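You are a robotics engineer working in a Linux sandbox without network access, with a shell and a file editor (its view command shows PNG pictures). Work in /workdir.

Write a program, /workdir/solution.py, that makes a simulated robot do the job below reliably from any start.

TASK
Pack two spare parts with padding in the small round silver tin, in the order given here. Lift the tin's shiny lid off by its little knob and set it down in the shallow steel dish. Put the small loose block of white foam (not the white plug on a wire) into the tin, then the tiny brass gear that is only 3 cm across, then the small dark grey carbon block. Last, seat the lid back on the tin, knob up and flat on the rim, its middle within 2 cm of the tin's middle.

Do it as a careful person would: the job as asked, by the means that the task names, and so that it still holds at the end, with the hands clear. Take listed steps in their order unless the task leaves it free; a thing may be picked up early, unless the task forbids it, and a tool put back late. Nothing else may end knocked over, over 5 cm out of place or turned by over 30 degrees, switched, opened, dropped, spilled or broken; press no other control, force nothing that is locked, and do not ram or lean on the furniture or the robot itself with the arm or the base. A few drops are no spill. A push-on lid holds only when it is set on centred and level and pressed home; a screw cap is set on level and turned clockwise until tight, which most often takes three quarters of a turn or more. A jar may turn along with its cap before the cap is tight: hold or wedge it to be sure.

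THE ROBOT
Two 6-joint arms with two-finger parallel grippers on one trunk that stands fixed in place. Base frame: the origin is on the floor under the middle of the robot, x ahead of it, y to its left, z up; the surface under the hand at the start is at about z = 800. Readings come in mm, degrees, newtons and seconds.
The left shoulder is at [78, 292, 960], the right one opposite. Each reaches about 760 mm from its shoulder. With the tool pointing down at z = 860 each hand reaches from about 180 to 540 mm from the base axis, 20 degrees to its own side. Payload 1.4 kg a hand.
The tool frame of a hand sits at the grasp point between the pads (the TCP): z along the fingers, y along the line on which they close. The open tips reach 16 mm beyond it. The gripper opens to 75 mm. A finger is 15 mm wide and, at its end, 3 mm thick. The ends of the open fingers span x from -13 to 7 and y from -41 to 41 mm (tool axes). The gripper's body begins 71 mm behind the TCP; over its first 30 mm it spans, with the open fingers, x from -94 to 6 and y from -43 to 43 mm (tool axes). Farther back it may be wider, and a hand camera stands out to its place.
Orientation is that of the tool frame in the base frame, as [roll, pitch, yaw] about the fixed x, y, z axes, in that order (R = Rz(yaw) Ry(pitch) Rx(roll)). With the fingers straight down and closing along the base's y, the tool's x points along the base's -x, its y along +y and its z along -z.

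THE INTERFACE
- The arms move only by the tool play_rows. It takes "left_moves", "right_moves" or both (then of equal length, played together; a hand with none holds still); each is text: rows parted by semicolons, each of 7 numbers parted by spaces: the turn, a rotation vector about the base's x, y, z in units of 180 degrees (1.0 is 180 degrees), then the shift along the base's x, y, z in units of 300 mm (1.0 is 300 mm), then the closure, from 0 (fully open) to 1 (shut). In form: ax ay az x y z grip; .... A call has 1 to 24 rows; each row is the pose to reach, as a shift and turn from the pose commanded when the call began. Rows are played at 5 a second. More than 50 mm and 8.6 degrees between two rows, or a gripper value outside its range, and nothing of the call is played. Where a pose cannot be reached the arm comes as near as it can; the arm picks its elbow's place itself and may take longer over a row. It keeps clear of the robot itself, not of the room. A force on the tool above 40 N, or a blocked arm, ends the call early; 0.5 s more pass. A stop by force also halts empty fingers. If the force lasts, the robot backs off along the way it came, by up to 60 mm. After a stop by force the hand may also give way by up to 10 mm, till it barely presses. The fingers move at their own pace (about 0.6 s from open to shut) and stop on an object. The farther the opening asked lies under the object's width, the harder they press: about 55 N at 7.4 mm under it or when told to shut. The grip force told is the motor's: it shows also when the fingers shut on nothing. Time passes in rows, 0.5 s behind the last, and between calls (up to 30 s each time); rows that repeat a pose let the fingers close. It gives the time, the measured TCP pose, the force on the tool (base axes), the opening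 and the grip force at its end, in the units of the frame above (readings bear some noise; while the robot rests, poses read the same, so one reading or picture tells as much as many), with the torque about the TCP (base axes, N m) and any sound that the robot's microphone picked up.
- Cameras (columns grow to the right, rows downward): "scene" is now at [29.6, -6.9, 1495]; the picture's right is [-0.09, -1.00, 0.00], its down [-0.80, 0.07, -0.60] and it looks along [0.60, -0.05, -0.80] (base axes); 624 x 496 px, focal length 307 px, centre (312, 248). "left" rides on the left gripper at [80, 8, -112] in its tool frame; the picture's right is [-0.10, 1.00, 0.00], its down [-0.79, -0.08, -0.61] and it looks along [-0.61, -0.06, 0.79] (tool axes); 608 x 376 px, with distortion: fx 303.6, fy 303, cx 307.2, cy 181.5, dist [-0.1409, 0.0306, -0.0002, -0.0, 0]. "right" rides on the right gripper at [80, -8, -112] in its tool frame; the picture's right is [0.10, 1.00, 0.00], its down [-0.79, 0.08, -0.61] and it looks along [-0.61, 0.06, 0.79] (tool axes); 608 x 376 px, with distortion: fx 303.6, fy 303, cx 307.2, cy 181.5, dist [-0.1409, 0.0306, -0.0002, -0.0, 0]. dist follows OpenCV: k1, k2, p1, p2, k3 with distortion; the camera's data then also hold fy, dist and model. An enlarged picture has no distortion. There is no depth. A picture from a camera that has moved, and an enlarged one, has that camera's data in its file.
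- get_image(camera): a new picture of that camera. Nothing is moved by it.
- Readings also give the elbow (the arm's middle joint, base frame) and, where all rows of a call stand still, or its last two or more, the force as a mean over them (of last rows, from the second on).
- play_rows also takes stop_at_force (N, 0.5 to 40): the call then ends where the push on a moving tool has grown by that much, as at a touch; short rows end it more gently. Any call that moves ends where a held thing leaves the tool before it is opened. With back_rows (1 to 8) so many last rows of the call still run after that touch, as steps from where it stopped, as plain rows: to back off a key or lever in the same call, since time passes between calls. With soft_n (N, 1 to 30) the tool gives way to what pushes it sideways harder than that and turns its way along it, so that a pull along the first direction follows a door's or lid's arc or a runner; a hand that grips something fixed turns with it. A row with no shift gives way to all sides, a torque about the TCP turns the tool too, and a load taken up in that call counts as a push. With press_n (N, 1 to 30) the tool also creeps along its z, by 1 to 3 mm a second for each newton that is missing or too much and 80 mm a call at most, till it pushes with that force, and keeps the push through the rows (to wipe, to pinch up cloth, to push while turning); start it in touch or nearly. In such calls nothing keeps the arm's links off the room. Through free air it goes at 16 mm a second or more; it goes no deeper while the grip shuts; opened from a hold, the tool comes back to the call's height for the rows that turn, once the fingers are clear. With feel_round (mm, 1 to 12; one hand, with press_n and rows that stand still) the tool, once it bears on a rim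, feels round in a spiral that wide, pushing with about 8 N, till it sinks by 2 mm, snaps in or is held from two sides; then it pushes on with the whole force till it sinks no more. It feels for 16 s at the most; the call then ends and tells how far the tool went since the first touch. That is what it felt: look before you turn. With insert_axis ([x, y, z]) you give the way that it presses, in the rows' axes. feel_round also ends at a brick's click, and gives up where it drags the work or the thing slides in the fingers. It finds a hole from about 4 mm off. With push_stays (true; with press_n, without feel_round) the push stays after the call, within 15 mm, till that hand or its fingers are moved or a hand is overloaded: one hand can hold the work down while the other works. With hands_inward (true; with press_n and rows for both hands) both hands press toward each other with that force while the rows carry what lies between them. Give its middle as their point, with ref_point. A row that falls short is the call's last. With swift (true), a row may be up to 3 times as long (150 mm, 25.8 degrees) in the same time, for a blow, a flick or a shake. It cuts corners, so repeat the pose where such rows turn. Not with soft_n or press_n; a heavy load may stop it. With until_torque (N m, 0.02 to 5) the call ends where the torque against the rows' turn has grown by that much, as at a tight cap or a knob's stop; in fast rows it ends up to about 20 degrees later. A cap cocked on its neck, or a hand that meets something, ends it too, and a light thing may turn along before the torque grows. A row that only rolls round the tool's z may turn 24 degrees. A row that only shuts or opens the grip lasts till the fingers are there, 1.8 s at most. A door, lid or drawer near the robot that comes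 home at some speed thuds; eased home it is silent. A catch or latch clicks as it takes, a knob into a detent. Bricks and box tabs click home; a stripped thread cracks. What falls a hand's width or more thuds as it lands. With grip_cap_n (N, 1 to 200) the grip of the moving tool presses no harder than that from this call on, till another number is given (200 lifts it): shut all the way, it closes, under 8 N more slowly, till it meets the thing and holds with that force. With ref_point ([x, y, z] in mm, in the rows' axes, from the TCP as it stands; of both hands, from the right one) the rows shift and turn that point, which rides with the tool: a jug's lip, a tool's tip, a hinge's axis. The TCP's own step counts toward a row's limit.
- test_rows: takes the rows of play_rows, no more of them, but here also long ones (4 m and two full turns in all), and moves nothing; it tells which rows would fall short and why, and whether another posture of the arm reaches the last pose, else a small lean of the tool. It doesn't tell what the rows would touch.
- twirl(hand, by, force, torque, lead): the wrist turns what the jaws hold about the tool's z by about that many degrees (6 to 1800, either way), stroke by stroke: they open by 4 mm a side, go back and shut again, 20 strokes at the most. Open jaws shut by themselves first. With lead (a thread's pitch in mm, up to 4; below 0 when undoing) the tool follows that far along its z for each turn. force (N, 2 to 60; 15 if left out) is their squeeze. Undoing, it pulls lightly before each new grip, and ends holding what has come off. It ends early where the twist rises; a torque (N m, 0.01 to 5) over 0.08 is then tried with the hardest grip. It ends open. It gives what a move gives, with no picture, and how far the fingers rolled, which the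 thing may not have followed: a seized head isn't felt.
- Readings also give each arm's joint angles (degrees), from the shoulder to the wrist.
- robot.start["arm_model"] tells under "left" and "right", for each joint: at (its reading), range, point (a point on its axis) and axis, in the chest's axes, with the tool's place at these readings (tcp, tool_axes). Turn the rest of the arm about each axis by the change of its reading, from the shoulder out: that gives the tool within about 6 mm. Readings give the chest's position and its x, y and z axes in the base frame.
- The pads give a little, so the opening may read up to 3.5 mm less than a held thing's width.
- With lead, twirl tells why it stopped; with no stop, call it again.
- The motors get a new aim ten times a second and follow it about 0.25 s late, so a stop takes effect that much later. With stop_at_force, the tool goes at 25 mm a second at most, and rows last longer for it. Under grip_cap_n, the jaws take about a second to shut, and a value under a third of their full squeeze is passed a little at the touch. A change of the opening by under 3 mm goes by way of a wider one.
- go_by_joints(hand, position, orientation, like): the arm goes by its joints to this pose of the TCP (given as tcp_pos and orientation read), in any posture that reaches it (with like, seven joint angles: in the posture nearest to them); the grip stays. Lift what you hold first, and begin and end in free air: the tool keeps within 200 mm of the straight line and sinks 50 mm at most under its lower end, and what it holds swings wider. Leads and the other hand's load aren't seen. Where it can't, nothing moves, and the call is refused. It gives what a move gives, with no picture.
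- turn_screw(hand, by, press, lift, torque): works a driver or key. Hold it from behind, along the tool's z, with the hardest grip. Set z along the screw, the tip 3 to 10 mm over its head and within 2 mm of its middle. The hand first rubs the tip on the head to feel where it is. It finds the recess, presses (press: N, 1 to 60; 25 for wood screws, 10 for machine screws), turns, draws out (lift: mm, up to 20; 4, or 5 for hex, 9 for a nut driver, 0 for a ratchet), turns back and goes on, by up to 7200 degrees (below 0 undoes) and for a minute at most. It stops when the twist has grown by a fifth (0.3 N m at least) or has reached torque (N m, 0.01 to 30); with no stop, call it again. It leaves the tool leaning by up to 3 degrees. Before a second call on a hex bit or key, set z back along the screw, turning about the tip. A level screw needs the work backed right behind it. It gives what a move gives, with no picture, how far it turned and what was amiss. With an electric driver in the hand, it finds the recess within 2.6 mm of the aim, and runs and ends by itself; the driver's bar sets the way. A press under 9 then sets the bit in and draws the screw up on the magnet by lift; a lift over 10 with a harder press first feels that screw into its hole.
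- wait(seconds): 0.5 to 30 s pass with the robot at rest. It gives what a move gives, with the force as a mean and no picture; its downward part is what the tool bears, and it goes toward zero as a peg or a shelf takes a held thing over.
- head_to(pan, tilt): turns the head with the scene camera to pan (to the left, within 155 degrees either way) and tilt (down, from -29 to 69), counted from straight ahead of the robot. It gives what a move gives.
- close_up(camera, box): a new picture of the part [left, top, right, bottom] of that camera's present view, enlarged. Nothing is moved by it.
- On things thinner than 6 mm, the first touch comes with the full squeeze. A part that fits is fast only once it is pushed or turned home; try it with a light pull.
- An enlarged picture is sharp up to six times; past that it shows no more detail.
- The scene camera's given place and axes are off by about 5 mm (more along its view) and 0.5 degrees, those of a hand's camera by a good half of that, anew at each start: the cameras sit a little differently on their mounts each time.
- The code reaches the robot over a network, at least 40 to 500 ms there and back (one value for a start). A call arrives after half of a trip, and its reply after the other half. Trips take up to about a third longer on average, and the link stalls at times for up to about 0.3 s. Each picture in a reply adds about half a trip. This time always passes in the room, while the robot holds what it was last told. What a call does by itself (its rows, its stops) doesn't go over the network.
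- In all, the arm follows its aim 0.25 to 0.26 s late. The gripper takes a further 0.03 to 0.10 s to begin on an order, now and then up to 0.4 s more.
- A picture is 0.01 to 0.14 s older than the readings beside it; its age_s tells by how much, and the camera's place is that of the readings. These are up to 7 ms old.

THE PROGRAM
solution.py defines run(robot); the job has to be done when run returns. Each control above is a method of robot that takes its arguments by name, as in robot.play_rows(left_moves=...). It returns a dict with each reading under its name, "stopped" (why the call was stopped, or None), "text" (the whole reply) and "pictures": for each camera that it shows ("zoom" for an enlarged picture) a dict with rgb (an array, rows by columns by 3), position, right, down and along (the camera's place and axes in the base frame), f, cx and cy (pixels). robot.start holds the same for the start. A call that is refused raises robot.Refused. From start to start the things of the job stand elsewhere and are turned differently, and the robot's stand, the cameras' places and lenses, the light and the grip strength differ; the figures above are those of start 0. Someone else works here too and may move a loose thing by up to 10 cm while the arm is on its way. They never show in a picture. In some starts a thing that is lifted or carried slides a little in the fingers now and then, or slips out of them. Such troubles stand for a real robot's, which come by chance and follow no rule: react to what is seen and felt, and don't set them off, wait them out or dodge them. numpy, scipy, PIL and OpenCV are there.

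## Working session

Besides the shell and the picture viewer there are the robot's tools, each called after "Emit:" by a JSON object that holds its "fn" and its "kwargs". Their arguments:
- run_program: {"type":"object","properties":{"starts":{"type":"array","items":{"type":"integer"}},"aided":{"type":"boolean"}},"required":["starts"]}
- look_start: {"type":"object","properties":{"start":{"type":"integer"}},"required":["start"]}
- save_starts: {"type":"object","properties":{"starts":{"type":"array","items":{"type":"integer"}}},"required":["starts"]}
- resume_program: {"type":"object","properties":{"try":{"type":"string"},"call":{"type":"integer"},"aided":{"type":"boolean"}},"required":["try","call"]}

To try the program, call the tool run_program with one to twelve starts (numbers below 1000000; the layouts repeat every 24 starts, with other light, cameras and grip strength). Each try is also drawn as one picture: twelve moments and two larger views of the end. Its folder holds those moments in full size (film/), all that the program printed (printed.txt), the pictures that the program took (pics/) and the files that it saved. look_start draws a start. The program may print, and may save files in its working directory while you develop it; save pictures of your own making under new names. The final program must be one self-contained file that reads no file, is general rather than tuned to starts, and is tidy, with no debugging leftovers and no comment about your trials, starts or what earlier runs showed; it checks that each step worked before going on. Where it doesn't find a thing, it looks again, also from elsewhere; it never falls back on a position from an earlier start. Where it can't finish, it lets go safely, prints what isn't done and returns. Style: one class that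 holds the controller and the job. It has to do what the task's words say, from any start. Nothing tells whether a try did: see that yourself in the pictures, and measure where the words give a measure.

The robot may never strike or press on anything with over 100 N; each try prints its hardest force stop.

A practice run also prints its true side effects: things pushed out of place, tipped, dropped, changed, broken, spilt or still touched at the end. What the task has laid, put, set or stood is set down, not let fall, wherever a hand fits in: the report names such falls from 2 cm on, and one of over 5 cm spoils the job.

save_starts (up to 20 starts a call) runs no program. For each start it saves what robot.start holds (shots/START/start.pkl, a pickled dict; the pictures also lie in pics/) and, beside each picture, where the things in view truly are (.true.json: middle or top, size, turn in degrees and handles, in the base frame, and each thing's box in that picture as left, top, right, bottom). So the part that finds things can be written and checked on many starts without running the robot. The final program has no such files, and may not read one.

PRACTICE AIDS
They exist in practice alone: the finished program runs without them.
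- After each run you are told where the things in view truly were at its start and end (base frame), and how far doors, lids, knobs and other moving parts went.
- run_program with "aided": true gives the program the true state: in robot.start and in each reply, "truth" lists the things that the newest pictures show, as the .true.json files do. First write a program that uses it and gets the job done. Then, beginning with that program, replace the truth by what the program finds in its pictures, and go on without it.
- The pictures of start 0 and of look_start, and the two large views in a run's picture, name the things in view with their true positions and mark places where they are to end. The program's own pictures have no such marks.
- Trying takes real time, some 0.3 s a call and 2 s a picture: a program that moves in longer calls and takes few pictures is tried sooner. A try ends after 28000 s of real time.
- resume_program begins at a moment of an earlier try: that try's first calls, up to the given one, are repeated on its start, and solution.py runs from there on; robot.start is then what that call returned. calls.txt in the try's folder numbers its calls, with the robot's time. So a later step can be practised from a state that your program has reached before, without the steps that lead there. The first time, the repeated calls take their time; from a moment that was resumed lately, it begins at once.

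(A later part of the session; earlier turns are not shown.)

```bash
cd /workdir && wc -l core.py tail.py && sed -n 1,420p core.py
```

```text
  814 core.py
   61 tail.py
  875 total
"""Packs a foam block, a brass gear and a carbon block into the round tin and shuts it."""
from types import SimpleNamespace as Record

import cv2
import numpy as np
from scipy.optimize import least_squares
from scipy.spatial.transform import Rotation

BENCH = 800.0
AREA = np.array([[210.0, -330.0], [750.0, 390.0]])
UP = np.array([0.0, 0.0, 1.0])
SIDES = {"left": 1, "right": -1}

FULL_OPENING = 75.0
GRIP_POINT = np.array([-1.0, 0.0, 10.0])
UPRIGHT_PITCH = 22.0
JOINTS = [0, 1, 3, 4, 5, 6]
JOINT_MARGIN = np.array([3.0, 3.0, 26.0, 3.0, 3.0, 3.0])
FRICTION_LAG = np.array([0.3, 0.8, 0.7, 0.35, 0.1, 0.55])

TIN = Record(name="tin", length=65.0, width=65.0, height=40.0, round=True, floor=4.0, rim=40.0, least=0.15)
DISH = Record(name="dish", length=149.0, width=149.0, height=42.0, round=True, floor=14.0, rim=42.0, least=0.1)
LID = Record(name="lid", length=67.0, width=67.0, height=27.0, round=True, rim=2.0, grip=19.0, tips=8.5, force=30,
             least=0.12)
FOAM = Record(name="foam block", length=32.0, width=15.0, height=17.0, round=False, tips=4.0, least=0.5,
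              tone=(-4.0, 1.0, 0.0))
GEAR = Record(name="brass gear", length=28.5, width=28.5, height=12.0, round=True, grip=29.0, tips=1.5, force=25,
              least=0.5, tone=(0.0, 0.0, 1.5))
CARBON = Record(name="carbon block", length=22.0, width=14.0, height=9.0, round=False, tips=0.5, force=20,
                least=0.45, tone=(-5.0, -1.2, 0.0))
PARTS = (FOAM, GEAR, CARBON)
STEPS = ((LID, DISH), (FOAM, TIN), (GEAR, TIN), (CARBON, TIN), (LID, TIN))
CARRY_HEIGHT = 53.0
ATTEMPTS = 6


class Setback(Exception):
    """A step did not work out as it should."""


def turn(*degrees):
    return Rotation.from_rotvec(degrees, degrees=True).as_matrix()


def turn_of(matrix):
    return Rotation.from_matrix(matrix).as_rotvec(degrees=True)


def attitude(heading, pitch, lean=0.0):
    return turn(0, 0, heading) @ turn(lean, 0, 0) @ turn(0, -pitch, 0) @ np.diag([-1.0, 1.0, -1.0])


def toward(heading):
    return turn(0, 0, heading)[:, 0]


def bearing(vector):
    return np.degrees(np.arctan2(vector[1], vector[0]))


def wrap(angle, period=360.0):
    return (angle + period / 2) % period - period / 2


def apart(a, b):
    return np.linalg.norm(np.asarray(a)[..., :2] - np.asarray(b)[..., :2], axis=-1)


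def level(point, z):
    return np.array([point[0], point[1], z])


def circle(radius, count=48):
    angles = np.linspace(0, 2 * np.pi, count, endpoint=False)
    return radius * np.c_[np.cos(angles), np.sin(angles), np.zeros(count)]


def lattice(*axes):
    return np.stack(np.meshgrid(*axes, indexing="ij"), axis=-1).astype(float)


def span(half, step):
    return np.arange(-round(half / step), round(half / step) + 1) * step


def blur(image, sigma):
    return cv2.GaussianBlur(np.asarray(image, np.float32), (0, 0), sigma)


def disc(radius):
    return cv2.getStructuringElement(cv2.MORPH_ELLIPSE, (2 * int(radius) + 1,) * 2)


def peaks(scores, least, radius):
    tops = np.argwhere((scores >= cv2.dilate(scores, np.ones((2 * radius + 1,) * 2, np.uint8))) & (scores > least))
    kept = []
    for top in sorted(map(tuple, tops), key=lambda index: -scores[index]):
        if all(apart(top, other) > radius for other in kept):
            kept.append(top)
    return kept


def project(view, points):
    local = (points - view.place) @ view.axes
    flat = local[..., :2] / np.maximum(local[..., 2:], 1e-3)
    r2 = np.minimum((flat ** 2).sum(-1, keepdims=True), 3.0)
    return view.centre + view.focal * flat * (1 + view.bend[0] * r2 + view.bend[1] * r2 ** 2)


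def sample(image, pixels):
    pixels = pixels.astype(np.float32)
    return cv2.remap(image, pixels[..., 0], pixels[..., 1], cv2.INTER_LINEAR)


def onto_plane(eye, rays, z):
    return eye + rays * (z - eye[2]) / rays[..., 2:]


def finger_thickness(depth):
    return 2.2 + 0.16 * depth + 0.21 * np.maximum(depth - 30, 0)


def finger_outline(opening):
    outlines = []
    for side in (-1, 1):
        outer = [(6, opening / 2 + finger_thickness(d), 16 - d) for d in np.linspace(28, 2, 12)]
        end = [(5, opening / 2 + 1.1, 16)] + [(x, opening / 2, 16) for x in (2, -1.5, -5)]
        back = [(-5 - 0.95 * d, opening / 2, 16 - d) for d in np.linspace(2, 22, 8)]
        outlines.append(np.array(outer + end + back) * [1, side, 1])
    return np.array(outlines)


def hand_points(opening):
    fingers = [(x, side * (opening / 2 + share * finger_thickness(d)), 16 - d)
               for d in range(0, 88, 6) for x in np.linspace(6, -5 - 0.95 * d, 2 + d // 10)
               for side in (-1, 1) for share in (0, 1)]
    body = lattice(np.linspace(-94, 6, 6), np.linspace(-45, 45, 5), [-71, -101]).reshape(-1, 3)
    camera = lattice([35, 62, 80, 98], [-24, 0, 24], [-96, -128]).reshape(-1, 3)
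    wrist = np.concatenate([circle(36, 8) + [-44, 0, z] for z in (-130, -170, -210)])
    return np.concatenate([fingers, body, camera, wrist])


def corners_of(thing):
    if thing.round:
        return np.concatenate([circle(thing.width / 2, 24) + UP * z for z in (0, thing.height)])
    return lattice((-0.5, 0, 0.5), (-0.5, 0.5), (0, 1)).reshape(-1, 3) * [thing.length, thing.width, thing.height]


def gaps_to(points, spot):
    local = (points - spot.at) @ turn(0, 0, spot.heading)
    thing = spot.thing
    if thing in (TIN, DISH):
        beside = np.abs(apart(local, 0 * UP) - thing.width / 2 + 1) - 1
    elif thing.round:
        beside = apart(local, 0 * UP) - thing.width / 2
    else:
        beside = (np.abs(local[..., :2]) - [thing.length / 2, thing.width / 2]).max(-1)
    gaps = np.stack([beside, local[..., 2] - thing.height])
    return np.linalg.norm(np.maximum(gaps, 0), axis=0) + np.minimum(gaps.max(0), 0)


class Packer:
    def __init__(self, robot):
        self.robot = robot
        self.readings = dict(robot.start)
        self.arms = {name: self.make_arm(name) for name in SIDES}
        self.cast = {name: self.colour_cast(picture["rgb"]) for name, picture in robot.start["pictures"].items()}
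        self.grid = lattice(np.arange(*AREA[:, 0]), np.arange(*AREA[:, 1]), [BENCH])[:, :, 0]
        self.scene = self.pattern = self.clutter = None
        self.seen, self.last_seen, self.lookalikes = {}, {}, {}
        self.handled, self.packed, self.tin_picture = [], [], None

    # ------------------------------------------------------------------ kinematics

    def make_arm(self, name):
        model = self.robot.start["arm_model"][name]
        chest = np.array(self.readings["chest position"])
        chest_axes = np.array(self.readings["chest axes"]).T
        axes = np.array(model["axis"])[JOINTS] @ chest_axes.T
        arm = Record(name=name, zero=np.array(model["at"])[JOINTS], limits=np.array(model["range"])[JOINTS].T,
                     axes=axes / np.linalg.norm(axes, axis=1, keepdims=True),
                     points=np.array(model["point"])[JOINTS] @ chest_axes.T + chest,
                     tcp=chest_axes @ model["tcp"] + chest, tool=chest_axes @ np.array(model["tool_axes"]).T,
                     lag=np.c_[np.zeros(6), FRICTION_LAG], doubt=FRICTION_LAG[:, None, None] ** 2 * np.eye(2) / 10,
                     shift=np.zeros(3), twist=np.eye(3),
                     mount=None, closure=0.0, load=None, parked=False)
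        arm.aim = self.read_pose(arm)
        return arm

    @staticmethod
    def forward(arm, joints):
        rotation, origin, axes, points = np.eye(3), np.zeros(3), [], []
        steps = Rotation.from_rotvec(arm.axes * (joints - arm.zero)[:, None], degrees=True).as_matrix()
        for axis, point, step in zip(arm.axes, arm.points, steps):
            axes.append(rotation @ axis)
            points.append(rotation @ point + origin)
            origin = origin + rotation @ (point - step @ point)
            rotation = rotation @ step
        tcp = rotation @ arm.tcp + origin
        return tcp, rotation @ arm.tool, np.r_[np.radians(np.cross(axes, tcp - np.array(points))).T, np.array(axes).T]

    def inverse(self, arm, position, rotation, guess, margin=JOINT_MARGIN):
        weights = np.array([1, 1, 1, 0.3, 0.3, 0.3])

        def miss(joints):
            tcp, tool, _ = self.forward(arm, joints)
            return weights * np.r_[tcp - position, turn_of(tool @ rotation.T)]

        low, high = arm.limits[0] + margin, arm.limits[1] - margin
        fit = least_squares(miss, np.clip(guess, low + 0.01, high - 0.01), bounds=(low, high), max_nfev=40, xtol=1e-5,
                            jac=lambda joints: weights[:, None] * self.forward(arm, joints)[2])
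        return fit.x, np.linalg.norm(fit.fun / weights)

    def read_pose(self, arm):
        angles = self.readings[arm.name + "_orientation"]
        return np.array(self.readings[arm.name + "_tcp_pos"]), Rotation.from_euler("xyz", angles, True).as_matrix()

    def read_joints(self, arm):
        return self.inverse(arm, *self.read_pose(arm), np.array(self.readings[arm.name + "_joint angles"])[JOINTS], -5)[0]

    def pose(self, arm):
        position, rotation = self.read_pose(arm)
        rotation = rotation @ arm.twist
        return position + arm.shift + rotation @ GRIP_POINT, rotation

    def joints_for(self, arm, point, rotation, margin=JOINT_MARGIN):
        radial = bearing(point - arm.points[0])
        roll = wrap(bearing(-rotation[:, 0]) - radial)
        guess = [-SIDES[arm.name] * radial, 35, 80, 45, 90, SIDES[arm.name] * roll]
        return self.inverse(arm, point - rotation @ GRIP_POINT - arm.shift, rotation @ arm.twist.T, guess, margin)

    # ------------------------------------------------------------------ motion

    def call(self, control, **arguments):
        try:
            reply = getattr(self.robot, control)(**arguments)
        except self.robot.Refused as refusal:
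            raise Setback(f"{control} was refused: {refusal}") from refusal
        self.readings.update(reply)
        return reply

    def play(self, arm, poses, **options):
        for first in range(0, len(poses), 24):
            batch = poses[first:first + 24]
            rows = [np.r_[turn_of(rotation @ arm.aim[1].T) / 180, (position - arm.aim[0]) / 300, arm.closure]
                    for position, rotation in batch]
            text = "; ".join(" ".join(f"{value:.5f}" for value in row) for row in rows)
            reply = self.call("play_rows", **{arm.name + "_moves": text}, **options)
            arm.aim = batch[-1]
            if reply["stopped"] or "out of reach" in reply["text"]:
                arm.aim = self.read_pose(arm)
            if arm.load and not self.holds(arm, arm.load.thing):
                lost, arm.load = arm.load.thing, None
                raise Setback(f"the {lost.name} slipped out of the fingers")
            if reply["stopped"]:
                raise Setback(f"the {arm.name} arm was stopped: {reply['stopped']}")

    def move(self, arm, point, rotation=None, pace=22.0, touching=False):
        rotation = self.pose(arm)[1] if rotation is None else rotation
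        start, end = self.read_joints(arm), self.joints_for(arm, point, rotation)[0]
        (origin, before, _), (goal, after, _) = self.forward(arm, start), self.forward(arm, end)
        count = 1 + int(max(np.linalg.norm(goal - origin) / pace, np.linalg.norm(turn_of(after @ before.T)) / 5,
                            np.abs(end - start).max() / 7))
        poses, previous, last = [], start, arm.aim
        for share in np.arange(1, count + 1) / count:
            blend = start + share * (end - start)
            joints = self.inverse(arm, origin + share * (goal - origin), self.forward(arm, blend)[1], blend)[0]
            way = np.clip((joints - previous) / 0.12, -1, 1)
            order = joints + arm.lag[:, 0] + way * arm.lag[:, 1]
            position, tool, _ = self.forward(arm, np.clip(order, arm.limits[0] + 1, arm.limits[1] - 1))
            swing = turn_of(tool @ last[1].T)
            parts = 1 + int(max(np.linalg.norm(position - last[0]) / 45, np.linalg.norm(swing) / 8))
            poses += [(last[0] + (position - last[0]) * k / parts, turn(*swing * k / parts) @ last[1])
                      for k in range(1, parts + 1)]
            previous, last = joints, (position, tool)
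        arm.parked = False
        self.play(arm, poses + poses[-1:])
        self.dbg = (arm.name, start, end, way, order, self.read_joints(arm), touching, arm.load is not None)
        short = end - self.read_joints(arm)
        if not touching and np.abs(short).max() < 2:
            self.learn_lag(arm, way, short, np.linalg.norm(goal - origin))

    @staticmethod
    def learn_lag(arm, way, short, distance):
        arm.doubt[:, 0, 0] += FRICTION_LAG ** 2 * (0.01 + distance / 1000)
        mix = np.c_[np.ones(6), way]
        spread = np.einsum("jab,jb->ja", arm.doubt, mix)
        gain = spread * (np.abs(way[:, None]) == 1) / ((mix * spread).sum(1, keepdims=True) + 0.01)
        arm.lag = np.clip(arm.lag + gain * np.clip(short, -1, 1)[:, None], [-1.5, 0], [1.5, 1.5])
        arm.doubt -= gain[:, :, None] * spread[:, None, :]

    def settle(self, arm, point, rotation, below=4.0, above=4.0):
        for _ in range(5):
            self.move(arm, point + UP * (above - below) / 2, rotation, pace=12)
            miss = self.pose(arm)[0] - point
            if np.linalg.norm(miss[:2]) < 2.2 and -below < miss[2] < above:
                return
        if np.linalg.norm(miss) > 8:
            raise Setback(f"the {arm.name} hand does not get to its place")

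    def opening(self, arm):
        return self.readings[arm.name + "_opening"]

    def holds(self, arm, thing):
        return self.opening(arm) > 4 and self.readings[arm.name + "_finger_force"] > (0.9 if thing is FOAM else 4)

    def set_opening(self, arm, opening, **options):
        arm.closure = float(np.clip(1 - opening / FULL_OPENING, 0, 1))
        self.play(arm, [arm.aim] * (6 if opening == 0 else 2), **options)

    def rise(self, arm, z, pace=22.0):
        point, rotation = self.pose(arm)
        if point[2] < z - 3:
            self.move(arm, level(point, z), rotation, pace)

    def park(self, arm):
        if not arm.parked:
            self.rise(arm, BENCH + 90)
            self.rise(arm, BENCH + 185)
            self.move(arm, np.array([280.0, 340 * SIDES[arm.name], BENCH + 235]), attitude(0, 15), pace=35)
            arm.parked = True

    def travel(self, arm, point, rotation):
        for other in self.arms.values():
            if other is not arm:
                self.park(other)
        if self.pose(arm)[0][2] > BENCH + 150:
            self.move(arm, level(point, BENCH + 175), rotation, pace=35)
        else:
            self.rise(arm, BENCH + 90)
            self.move(arm, level(point, max(point[2], BENCH + 90)), rotation)
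        self.move(arm, point, rotation)

    # ------------------------------------------------------------------ pictures

    @staticmethod
    def colour_cast(rgb):
        logs = np.log(blur(rgb, 2) + 6).reshape(-1, 3)
        tint = logs - logs.mean(1, keepdims=True)
        grey = (np.abs(tint[:, 1]) < 0.06) & (np.abs(tint[:, 0] - tint[:, 2]) < 0.22) & (logs.mean(1) > 3.3)
        return np.median(tint[grey & (logs.max(1) < 5.5)], axis=0)

    def make_view(self, picture, camera):
        logs = np.log(picture["rgb"].astype(np.float32) + 6) - self.cast[camera]
        red, green, blue = cv2.split(blur(logs, 0.8))
        axes = Rotation.from_matrix(np.c_[picture["right"], picture["down"], picture["along"]]).as_matrix()
        bend = picture.get("dist")
        return Record(place=np.array(picture["position"], float), axes=axes, logs=logs,
                      focal=np.array([picture["f"], picture.get("fy", picture["f"])]),
                      centre=np.array([picture["cx"], picture["cy"]]) - 0.5, bend=(0, 0) if bend is None else bend,
                      tones=cv2.merge([green - (red + blue) / 2, (red + green + blue) / 3, red - blue]),
                      bench=np.float32((green - (red + blue) / 2 > 0.06) & (green > red + 0.03) & (green > blue)))

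    def survey(self):
        for arm in self.arms.values():
            self.park(arm)
        self.call("head_to", pan=3, tilt=58)
        whole = self.call("get_image", camera="scene")["pictures"]["scene"]
        rows, columns = whole["rgb"].shape[:2]
        size = np.array([1, rows / columns]) * min(0.55 * whole["f"], columns / 2)
        picture = dict(whole, f=whole["f"] * columns / size[0], cx=columns, cy=rows,
                       rgb=np.zeros((2 * rows, 2 * columns, 3), np.uint8))
        for corner in lattice([-1, 0], [-1, 0]).reshape(-1, 2):
            low = np.maximum(np.floor([whole["cx"], whole["cy"]] + corner * size - 2), 0)
            high = np.minimum(np.ceil(low + size + 4), [columns, rows])
            tile = self.call("close_up", camera="scene", box=[int(v) for v in (*low, *high)])["pictures"]["zoom"]
            scale = picture["f"] / tile["f"]
            warp = np.c_[scale * np.eye(2), np.array([columns, rows]) - 0.5 - scale * (np.array([tile["cx"], tile["cy"]]) - 0.5)]
            cv2.warpAffine(tile["rgb"], warp, (2 * columns, 2 * rows), picture["rgb"], borderMode=cv2.BORDER_TRANSPARENT)
        self.scene = self.make_view(picture, "scene")
        self.pattern = self.bench_pattern(self.scene)
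        return self.scene

    def bench_pattern(self, view):
        pixels = project(view, self.grid)
        inner = cv2.erode(view.bench, disc(2), borderValue=0)
        mask = (sample(inner, pixels) > 0.99).astype(np.float32)
        light = sample(view.logs.mean(2), pixels) * mask

        def local_mean(image, sigma):
            return blur(image, sigma) / np.maximum(blur(mask, sigma), 1e-3)

        detail = (local_mean(light, 1) - local_mean(light, 5)) * mask
        return detail / (np.sqrt(local_mean(detail ** 2, 5)) + 0.004), mask

    def match_bench(self, view, radius, half=16):
        detail, mask = self.bench_pattern(view)
        usable = (cv2.blur(mask, (2 * half,) * 2) > 0.7) & (cv2.blur(self.pattern[1], (2 * half,) * 2) > 0.6)
        usable &= apart(self.grid, view.place) < 2.6 * (view.place[2] - BENCH)
        reach, pairs = half + radius, []
        for i, j in 10 * np.argwhere(usable[reach:-reach:10, reach:-reach:10]) + reach:
            scores = cv2.matchTemplate(self.pattern[0][i - reach:i + reach + 1, j - reach:j + reach + 1],
                                       detail[i - half:i + half + 1, j - half:j + half + 1], cv2.TM_CCOEFF_NORMED)
            a, b = np.unravel_index(scores.argmax(), scores.shape)
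            if scores[a, b] > 0.4 and 0 < min(a, b) and max(a, b) < 2 * radius:
                fine = [(u - w) / (2 * (u - 2 * v + w) - 1e-6) for u, v, w in (scores[a - 1:a + 2, b], scores[a, b - 1:b + 2])]
                pairs.append((self.grid[i, j], self.grid[i, j] + [a + fine[0] - radius, b + fine[1] - radius, 0]))
        return np.array(pairs).reshape(-1, 2, 3)

    def register(self, view, pivot):
        place, axes = view.place, view.axes

        def camera(change):
            return pivot + change[:3] + turn(*change[3:]) @ (place - pivot), turn(*change[3:]) @ axes

        def slips(change):
            eye, frame = camera(change)
            return (onto_plane(eye, rays @ frame.T, BENCH) - pairs[:, 1])[:, :2]

        change, agreeing = np.zeros(6), 0
        for radius, scale in ((24, 4.0), (7, 1.5), (4, 0.8)):
            pairs = self.match_bench(view, radius)
            rays = (pairs[:, 0] - view.place) @ view.axes
            for tolerance in (3 * scale, scale):
                change = least_squares(lambda c: np.r_[slips(c).ravel(), c[:3] / 5, c[3:] / 2], change,
                                       loss="cauchy", f_scale=tolerance).x
            view.place, view.axes = camera(change)
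            agreeing = (np.linalg.norm(slips(change), axis=1) < 1.3).sum()
        view.quality = (int(agreeing), len(pairs))
        if agreeing < max(20, 0.6 * len(pairs)) or np.abs(change / [16, 16, 12, 6, 6, 10]).max() > 1:
```

```bash
cd /workdir && sed -n 420,814p core.py
```

```text
        if agreeing < max(20, 0.6 * len(pairs)) or np.abs(change / [16, 16, 12, 6, 6, 10]).max() > 1:
            view.place, view.axes = place, axes
            return None
        return change[:3], turn(*change[3:])

    def look(self, arm):
        view = self.make_view(self.call("get_image", camera=arm.name)["pictures"][arm.name], arm.name)
        position, read = self.read_pose(arm)
        point, rotation = self.pose(arm)
        eye, frame = read.T @ (view.place - position), read.T @ view.axes
        if arm.mount is None:
            arm.mount = self.find_fingers(arm, view)
        view.place, view.axes = point + rotation @ (eye - arm.mount - GRIP_POINT), rotation @ frame
        change = self.register(view, point - rotation @ GRIP_POINT)
        view.registered = change is not None
        if view.registered:
            arm.shift, arm.twist = arm.shift + change[0], read.T @ change[1] @ rotation
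        return view

    @staticmethod
    def edge_strength(view, outlines, shifts, gap=1.0):
        colours = blur(np.log(np.exp(view.logs) + 19), 0.7 * gap)
        pixels = project(view, outlines + shifts[:, None, None])
        normals = np.gradient(pixels, axis=2)[..., ::-1] * [1, -1]
        normals *= gap / np.maximum(np.linalg.norm(normals, axis=-1, keepdims=True), 1e-6)
        inner, outer = (sample(colours, (pixels + s * normals).reshape(len(shifts), -1, 2)) for s in (-1, 1))
        return np.sqrt(np.linalg.norm(inner - outer, axis=-1) + 0.02)

    def find_fingers(self, arm, view):
        position, rotation = self.read_pose(arm)
        outlines = finger_outline(self.opening(arm)) @ rotation.T + position
        best = np.zeros(3)
        for across, along in ((span(10, 0.7), span(9, 3)), (span(1, 0.15), span(3, 0.4))):
            shifts = best + lattice(across, across, along).reshape(-1, 3) @ view.axes.T
            best = shifts[self.edge_strength(view, outlines, shifts).mean(1).argmax()]
        return rotation.T @ best

    # ------------------------------------------------------------------ finding things

    def fit_round(self, view, thing, near, reach):
        outlines = [circle(thing.width / 2, 72) + UP * thing.rim]
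        if thing is LID:
            ray = near + UP * 17.5 - view.place
            facing = Rotation.align_vectors([ray], [UP])[0]
            outlines.append(facing.apply(circle(thing.grip / 2, 72)) + UP * 17.5)
        best = near
        for offsets in (span(reach, 0.7), span(0.8, 0.2)):
            feet = best + lattice(offsets, offsets, [0]).reshape(-1, 3)
            strength = self.edge_strength(view, np.array(outlines), feet).mean(1)
            best = feet[strength.argmax()]
        beside = self.edge_strength(view, np.array(outlines), best + circle(6, 12)).mean()
        return Record(thing=thing, at=best, heading=0.0, score=strength.max() - beside)

    def find_round(self, view, thing, foot):
        radius = thing.width / 2
        tones = sample(view.tones, project(view, self.grid + UP * (foot + thing.rim - BENCH)))
        silver = ((np.abs(tones[..., 0]) < 0.1) & (tones[..., 1] > 3)).astype(np.float32)
        distance = np.linalg.norm(lattice(*[span(radius + 10, 1)] * 2), axis=-1)
        inside, around = (distance < radius - 1) & (distance > radius / 2), (distance > radius + 2) & (distance < radius + 10)
        scores = cv2.filter2D(silver, -1, inside / inside.sum() - around / around.sum())
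        return [self.fit_round(view, thing, level(self.grid[peak], foot), 5) for peak in peaks(scores, 0.6, 30)[:3]]

    def fit_part(self, view, part, near, reach):
        z = BENCH + part.height / 2
        offsets = span(reach + 32, 0.5)
        pixels = project(view, level(near, z) + lattice(offsets, offsets, [0])[:, :, 0])
        tones, bench = sample(view.tones, pixels), sample(view.bench, pixels) > 0.5
        tones -= np.median(tones[bench] if bench.any() else tones[0], axis=0)
        likeness, best = np.clip(tones @ part.tone, 0, 1).astype(np.float32), None
        for heading in [0.0] if part.round else np.arange(0, 180, 6.0):
            corners = level(near, BENCH) + corners_of(part) @ turn(0, 0, heading).T
            shadow = onto_plane(view.place, corners - view.place, z)
            hull = cv2.convexHull(np.round(((shadow - near)[:, 1::-1] + 32) * 2 * 16).astype(np.int32))
            inside = cv2.fillConvexPoly(np.zeros((129, 129), np.uint8), hull, 1, shift=4)
            around = cv2.dilate(inside, disc(8)) - inside
            kernel = (inside / inside.sum() - around / around.sum()).astype(np.float32)
            scores = cv2.matchTemplate(likeness, kernel, cv2.TM_CCORR)
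            i, j = np.unravel_index(scores.argmax(), scores.shape)
            if best is None or scores[i, j] > best[0]:
                best = scores[i, j], heading, i, j, inside
        score, heading, i, j, inside = best
        window = np.s_[i:i + 129, j:j + 129]
        around = cv2.dilate(inside, disc(20)) > cv2.dilate(inside, disc(4))
        outer = tones[window][around]
        return Record(thing=part, at=level(near, BENCH) + [i / 2 - reach, j / 2 - reach, 0], heading=heading, score=score,
                      tone=np.median(tones[window][inside > 0], axis=0), free=bench[window][around].mean(),
                      wire=((outer[:, 0] < -0.1) & (outer[:, 1] < -0.25)).mean())

    def find_part(self, view, part):
        pixels = project(view, self.grid + UP * part.height / 2)
        tones, bench = sample(view.tones, pixels), sample(view.bench, pixels)
        likeness = np.clip((tones - np.median(tones[bench > 0.5], axis=0)) @ part.tone, 0, 1)
        scores = (blur(likeness, 4) - blur(likeness, 20)) * (blur(bench, 20) > 0.35)
        fits = [self.fit_part(view, part, self.grid[peak], 7) for peak in peaks(scores, 0.3, 14)[:16]]
        return fits

    @staticmethod
    def is_part(fit):
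        green, light, yellow = fit.tone
        looks_right = {FOAM.name: light > 0.5 and abs(yellow) < 0.35 and fit.wire < 0.03, GEAR.name: yellow > 0.6 and green > -0.2,
                       CARBON.name: -0.8 < light < 0.3 and abs(yellow) < 0.35}
        return fit.free > 0.45 and looks_right[fit.thing.name]

    @staticmethod
    def has_open_rim(view, at):
        rings = np.array([circle(radius) for radius in (27, 30, 31, 32, 33)]) + level(at, BENCH + TIN.rim)
        light = sample(view.tones, project(view, rings))[..., 1]
        return np.median(light[1:].max(0) - light[0]) > 0.35

    def look_into_tin(self, view, tin):
        points = tin.at + lattice(span(28, 1), span(28, 1), [TIN.rim])[:, :, 0]
        tones, inside = sample(view.tones, project(view, points)), apart(points, tin.at) < 28.5
        tones[..., 1] -= np.percentile(tones[inside][:, 1], 40)
        marks = [(FOAM, (tones[..., 1] > 0.4) & (tones[..., 2] < 0.25)), (GEAR, tones[..., 2] > 0.5)]
        if view is self.scene and CARBON not in self.handled:
            self.tin_picture = tones
        elif view is self.scene:
            marks.append((CARBON, (np.abs(tones - self.tin_picture).max(-1) > 0.3) & (tones[..., 1] < 0.2)))
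        found = {}
        self.dbg_marks = []
        for part, mark in marks:
            mark = cv2.morphologyEx((mark & inside).astype(np.uint8), cv2.MORPH_OPEN, disc(1)) > 0
            self.dbg_marks.append(int(mark.sum()))
            if mark.sum() > 60 and part in self.handled:
                top = onto_plane(view.place, points[mark].mean(0) - view.place, BENCH + TIN.floor + 0.8 * part.height)
                side, expected = bearing(top - tin.at), self.seen.get(part.name)
                at = tin.at + toward(side) * min(apart(top, tin.at), 17) + UP * TIN.floor
                as_expected = self.lies_in(part, TIN) and apart(at, expected.at) < 12
                found[part.name] = expected if as_expected else Record(thing=part, at=at, heading=side + 90)
        return found

    def choose(self, thing, fits):
        last = self.last_seen.get(thing.name)
        fits = [fit for fit in fits if fit.score > thing.least]
        return min(fits, key=lambda fit: (apart(fit.at, last.at) / 500 if last else 0) - fit.score, default=None)

    def find_tin_and_lid(self, view, dish):
        tin = self.choose(TIN, [fit for fit in self.find_round(view, TIN, BENCH) if self.has_open_rim(view, fit.at)])
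        if self.holder(LID):
            return tin, None
        lids = [fit for fit in self.find_round(view, LID, BENCH + TIN.rim) if not self.has_open_rim(view, fit.at)]
        if tin is not None:
            lids = [fit for fit in lids if apart(fit.at, tin.at) < 30]
            lids += [fit for fit in self.find_round(view, LID, BENCH) if apart(fit.at, tin.at) > 60]
            lids += [self.fit_round(view, LID, dish.at + UP * DISH.floor, 30)] if dish else []
            return tin, self.choose(LID, lids)
        lid, tin = self.choose(LID, lids), self.last_seen.get(TIN.name)
        if lid is None or (tin is not None and apart(lid.at, tin.at) < 30):
            return lid and tin, lid
        return Record(thing=TIN, at=level(lid.at, BENCH), heading=0.0), lid

    def find_loose(self, view, part):
        fits = self.find_part(view, part)
        others = self.lookalikes.get(part.name, [])
        best = self.choose(part, [fit for fit in fits if self.is_part(fit) and all(apart(fit.at, at) > 12 for at in others)])
        if best is not None and view is self.scene:
            self.lookalikes.setdefault(part.name, [fit.at for fit in fits if apart(fit.at, best.at) > 30])
        self.dbg_fits.append((part.name, best, fits))
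        return best

    def read_view(self, view):
        self.dbg_fits = []
        dish = self.choose(DISH, self.find_round(view, DISH, BENCH))
        tin, lid = self.find_tin_and_lid(view, dish)
        inside = self.look_into_tin(view, tin) if tin and self.has_open_rim(view, tin.at) else {}
        spots = [dish, tin, lid]
        for part in PARTS:
            packed = inside.get(part.name)
            if part in self.packed or (packed and self.lies_in(part, TIN)):
                spots.append(packed)
            elif not self.holder(part):
                spots.append(self.find_loose(view, part) or packed)
        return {spot.thing.name: spot for spot in spots if spot}

    def views(self):
        yield self.survey()
        for arm in self.arms.values():
            for x, y in ((320, 150), (440, 60)) if arm.load is None else ():
                point = np.array([x, y * SIDES[arm.name], BENCH + 180])
                self.travel(arm, point, attitude(bearing(point - arm.points[0]), 15))
                view = self.look(arm)
                view.bench[int(project(view, self.pose(arm)[0])[1]) - 15:] = 0
                yield view

    def take_stock(self, *wanted):
        self.last_seen.update(self.seen)
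        found = {}
        for view in self.views():
            found = {**self.read_view(view), **found}
            if all(thing.name in found or self.holder(thing) for thing in wanted):
                break
        self.seen = {**{part.name: self.seen[part.name] for part in PARTS if self.lies_in(part, TIN)}, **found}
        self.map_clutter()

    def spot(self, thing):
        if thing.name not in self.seen:
            raise Setback(f"the {thing.name} is not to be seen")
        return self.seen[thing.name]

    def holder(self, thing):
        return next((arm for arm in self.arms.values() if arm.load and arm.load.thing is thing), None)

    def lies_in(self, thing, vessel):
        if thing.name not in self.seen or vessel.name not in self.seen:
            return False
        spot, middle = self.seen[thing.name], self.seen[vessel.name].at
        slack = 35 if vessel is DISH else 8 if thing is LID else 30
        return spot.at[2] > BENCH and apart(spot.at, middle) < slack

    # ------------------------------------------------------------------ planning

    def gap(self, points, *ignored):
        return min([gaps_to(points, spot).min() for spot in self.seen.values() if spot.thing not in ignored], default=99)

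    def map_clutter(self):
        things = (sample(self.scene.bench, project(self.scene, self.grid)) < 0.5).astype(np.uint8)
        for spot in self.seen.values():
            for z in np.linspace(0, spot.thing.height, 3):
                middle = onto_plane(self.scene.place, spot.at + UP * z - self.scene.place, BENCH)
                things[apart(self.grid, middle) < spot.thing.length / 2 + 8] = 0
        self.clutter = cv2.dilate(cv2.morphologyEx(things, cv2.MORPH_OPEN, disc(5)), disc(15)).astype(np.float32)

    def crowding(self, points, *ignored):
        hidden = sample(self.scene.bench, project(self.scene, points[None]))[0] < 0.5
        over = sample(self.clutter, points[None, :, 1::-1] - AREA[0, ::-1])[0] > 0.5
        return (hidden & over & (points[:, 2] < BENCH + 130)).sum() + 3 * max(7 - self.gap(points, *ignored), 0)

    def reaches(self, arm, point, rotation):
        return self.joints_for(arm, point, rotation)[1] < 1

    def grasps(self, arm, spot):
        thing, radial = spot.thing, bearing(spot.at - arm.points[0])
        if thing.round:
            ways = [(radial + roll, thing.grip, 0) for roll in span(105, 15)]
        else:
            ways = [(spot.heading + quarter + skew, thing.length if quarter % 180 else thing.width,
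                     abs(skew) / 2 + (12 if quarter % 180 else 0)) for quarter in (0, 90, 180, 270) for skew in span(20, 10)]
        for heading, width, awkward in ways:
            roll, hand = wrap(heading - radial), hand_points(width + 18) - GRIP_POINT
            for pitch in (8, 15, 22, 27, 32, 37, 42) if abs(roll) < 108 else ():
                rotation = attitude(heading, pitch)
                point = spot.at + UP * (thing.tips - (hand @ rotation[2]).min())
                cost = (awkward + abs(roll) / 15 + abs(pitch - UPRIGHT_PITCH) / 3
                        + self.crowding(hand @ rotation.T + point, thing, *[TIN] * (thing is LID)))
                yield Record(arm=arm, point=point, rotation=rotation, width=width, pitch=pitch, heading=heading, cost=cost)

    def plan_grasp(self, spot, vessel):
        for grasp in sorted((g for arm in self.arms.values() for g in self.grasps(arm, spot)), key=lambda g: g.cost):
            arm, there = grasp.arm, level(vessel.at, BENCH + CARRY_HEIGHT) + grasp.point - spot.at
            outward = attitude(bearing(there - arm.points[0]), grasp.pitch)
            if self.reaches(arm, grasp.point + UP * 35, grasp.rotation) and self.reaches(arm, there, outward):
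                return grasp
        raise Setback(f"the {spot.thing.name} is out of reach")

    def lid_settings(self, arm, vessel):
        foot = vessel.at + UP * (DISH.floor if vessel.thing is DISH else TIN.rim)
        radial, hand = bearing(foot - arm.points[0]), hand_points(LID.grip + 25) - GRIP_POINT
        for roll in span(60, 15):
            rotation = attitude(radial + roll, arm.load.pitch)
            point = foot - rotation @ arm.load.foot
            yield Record(point=point, rotation=rotation, way=UP, level=foot[2],
                         cost=abs(roll) / 15 + self.crowding(hand @ rotation.T + point, TIN))

    def places_in_tin(self, load, upright, tin):
        if load.thing is FOAM:
            return [(side * upright @ load.axes[:, 1], 16, 0, lean) for side in (-1, 1) for lean in (10, 15, 20)]
        if load.thing is GEAR:
            away = toward(bearing(tin.at - self.spot(FOAM).at))
            return [(away, offset, 0, lean) for offset in (5, 7, 9) for lean in (0, 8, 16)]
        on_gear = self.spot(GEAR).at - tin.at
        return [(toward(bearing(on_gear)), min(apart(on_gear, 0 * UP), 6), GEAR.height, 0)]

    def part_settings(self, arm, tin):
        load, radial = arm.load, bearing(tin.at - arm.points[0])
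        hand, body = hand_points(load.width + 4) - GRIP_POINT, corners_of(load.thing) @ load.axes.T + load.foot
        for roll in span(90, 15):
            upright = attitude(radial + roll, load.pitch)
            for side, offset, lift, lean in self.places_in_tin(load, upright, tin):
                tilt, floor = turn(*lean * np.cross(side, UP)), BENCH + TIN.floor + lift
                rotation = tilt @ upright
                point = level(tin.at + offset * side - rotation @ load.foot, floor - (body @ rotation[2]).min())
                gap = self.gap(np.r_[hand, body] @ rotation.T + point, GEAR)
                cost = abs(roll) / 30 + lean / 5 - 3 * min(gap, 3) + self.crowding(hand @ rotation.T + point, TIN, *PARTS)
                yield Record(point=point, rotation=rotation, way=tilt @ UP, level=floor, cost=cost, gap=gap,
                             why=(roll, offset, lift, lean))

    def plan_setting(self, arm, vessel):
        settings = self.lid_settings if arm.load.thing is LID else self.part_settings
        held = self.pose(arm)[1]
        for setting in sorted(settings(arm, vessel), key=lambda s: s.cost + np.linalg.norm(turn_of(s.rotation @ held.T)) / 40):
            setting.hover = setting.point + setting.way * (BENCH + CARRY_HEIGHT - setting.level) / setting.way[2]
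            if self.reaches(arm, setting.point, setting.rotation) and self.reaches(arm, setting.hover, setting.rotation):
                return setting
        raise Setback(f"the {vessel.thing.name} is out of reach")

    # ------------------------------------------------------------------ handling

    def confirm(self, arm, thing):
        spot, view = self.spot(thing), self.look(arm)
        fit = self.fit_part(view, thing, spot.at, 14) if thing in PARTS else self.fit_round(view, thing, spot.at, 12)
        turned = abs(wrap(fit.heading - spot.heading, 180))
        self.dbg_fit = fit
        if fit.score < 0.8 * thing.least or apart(fit.at, spot.at) > (7 if view.registered else 13) or turned > 25:
            raise Setback(f"the {thing.name} is no longer where it was seen")
        moved, spot.at = fit.at - spot.at, fit.at
        return moved

    def pick(self, thing, vessel):
        spot = self.spot(thing)
        grasp = self.plan_grasp(spot, self.spot(vessel))
        arm, point = grasp.arm, grasp.point
        self.set_opening(arm, FULL_OPENING)
        self.travel(arm, point + UP * 50, grasp.rotation)
        point = point + self.confirm(arm, thing)
        self.set_opening(arm, grasp.width + 18)
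        self.settle(arm, point + UP * 24, grasp.rotation)
        point = point + self.confirm(arm, thing)
        self.settle(arm, point, grasp.rotation, below=4.5, above=1.5)
        if thing is FOAM:
            self.set_opening(arm, grasp.width - 8)
        else:
            self.set_opening(arm, 0, grip_cap_n=thing.force)
        if not self.holds(arm, thing) or self.opening(arm) > grasp.width + 9:
            self.set_opening(arm, grasp.width + 18)
            raise Setback(f"the fingers missed the {thing.name}")
        point, rotation = self.pose(arm)
        heading = grasp.heading + 90 * round(wrap(spot.heading - grasp.heading) / 90)
        foot = spot.at + rotation[:, 1] * ((point - spot.at) @ rotation[:, 1])
        arm.load = Record(thing=thing, width=grasp.width, pitch=grasp.pitch, foot=(foot - point) @ rotation,
                          axes=rotation.T @ turn(0, 0, heading), origin=(point, rotation))
        self.last_seen[thing.name] = self.seen.pop(thing.name)
        self.handled.append(thing)
        self.rise(arm, BENCH + CARRY_HEIGHT + point[2] - spot.at[2], pace=12)
        return arm

    def put(self, arm, vessel):
        load, setting = arm.load, self.plan_setting(arm, self.spot(vessel))
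        if arm.parked:
            self.travel(arm, setting.hover, setting.rotation)
        else:
            self.move(arm, setting.hover, setting.rotation, pace=16)
        moved = self.confirm(arm, vessel)
        point, hover = setting.point + moved, setting.hover + moved
        self.settle(arm, hover - setting.way * 4, setting.rotation)
        self.move(arm, point + setting.way * 6, setting.rotation, pace=6)
        for push in (2, 6):
            self.move(arm, point - setting.way * push, setting.rotation, pace=4, touching=True)
            held, rotation = self.pose(arm)
            if held[2] < point[2] + 2:
                break
        if held[2] > point[2] + (9 if load.thing is LID else 17):
            self.move(arm, hover, setting.rotation, pace=8)
            raise Setback(f"something keeps the {load.thing.name} from going down")
        self.release(arm)
        self.seen[load.thing.name] = Record(thing=load.thing, at=level(held + rotation @ load.foot, setting.level),
                                            heading=bearing(rotation @ load.axes[:, 0]))
        self.move(arm, hover + setting.way * 8, setting.rotation, pace=8)

    def release(self, arm):
        load, arm.load = arm.load, None
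        self.set_opening(arm, load.width + (25 if load.thing is LID else 5))

    def leave(self, arm):
        try:
            if arm.load:
                self.travel(arm, *arm.load.origin)
                self.release(arm)
            self.park(arm)
        except Setback as setback:
            print(f"While clearing the {arm.name} hand: {setback}.")

    def run(self):
        steps, attempts = list(STEPS), 0
        while steps and attempts <= ATTEMPTS:
            attempts += 1
            try:
                self.take_stock(*steps[0])
                if self.lies_in(*steps[0]):
                    self.packed.append(steps.pop(0)[0])
                    attempts = 1
                if steps and attempts <= ATTEMPTS:
                    thing, vessel = steps[0]
                    self.put(self.holder(thing) or self.pick(thing, vessel), vessel)
            except Setback as setback:
                print(f"Setback: {setback}.")
        for arm in self.arms.values():
            self.leave(arm)
        for thing, vessel in steps:
            print(f"Not done: the {thing.name} is not put {'on' if (thing, vessel) == (LID, TIN) else 'in'} the {vessel.name}.")
        if not steps:
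            print("The foam, the gear and the carbon block are in the tin, and the lid is on.")


def run(robot):
    Packer(robot).run()
```

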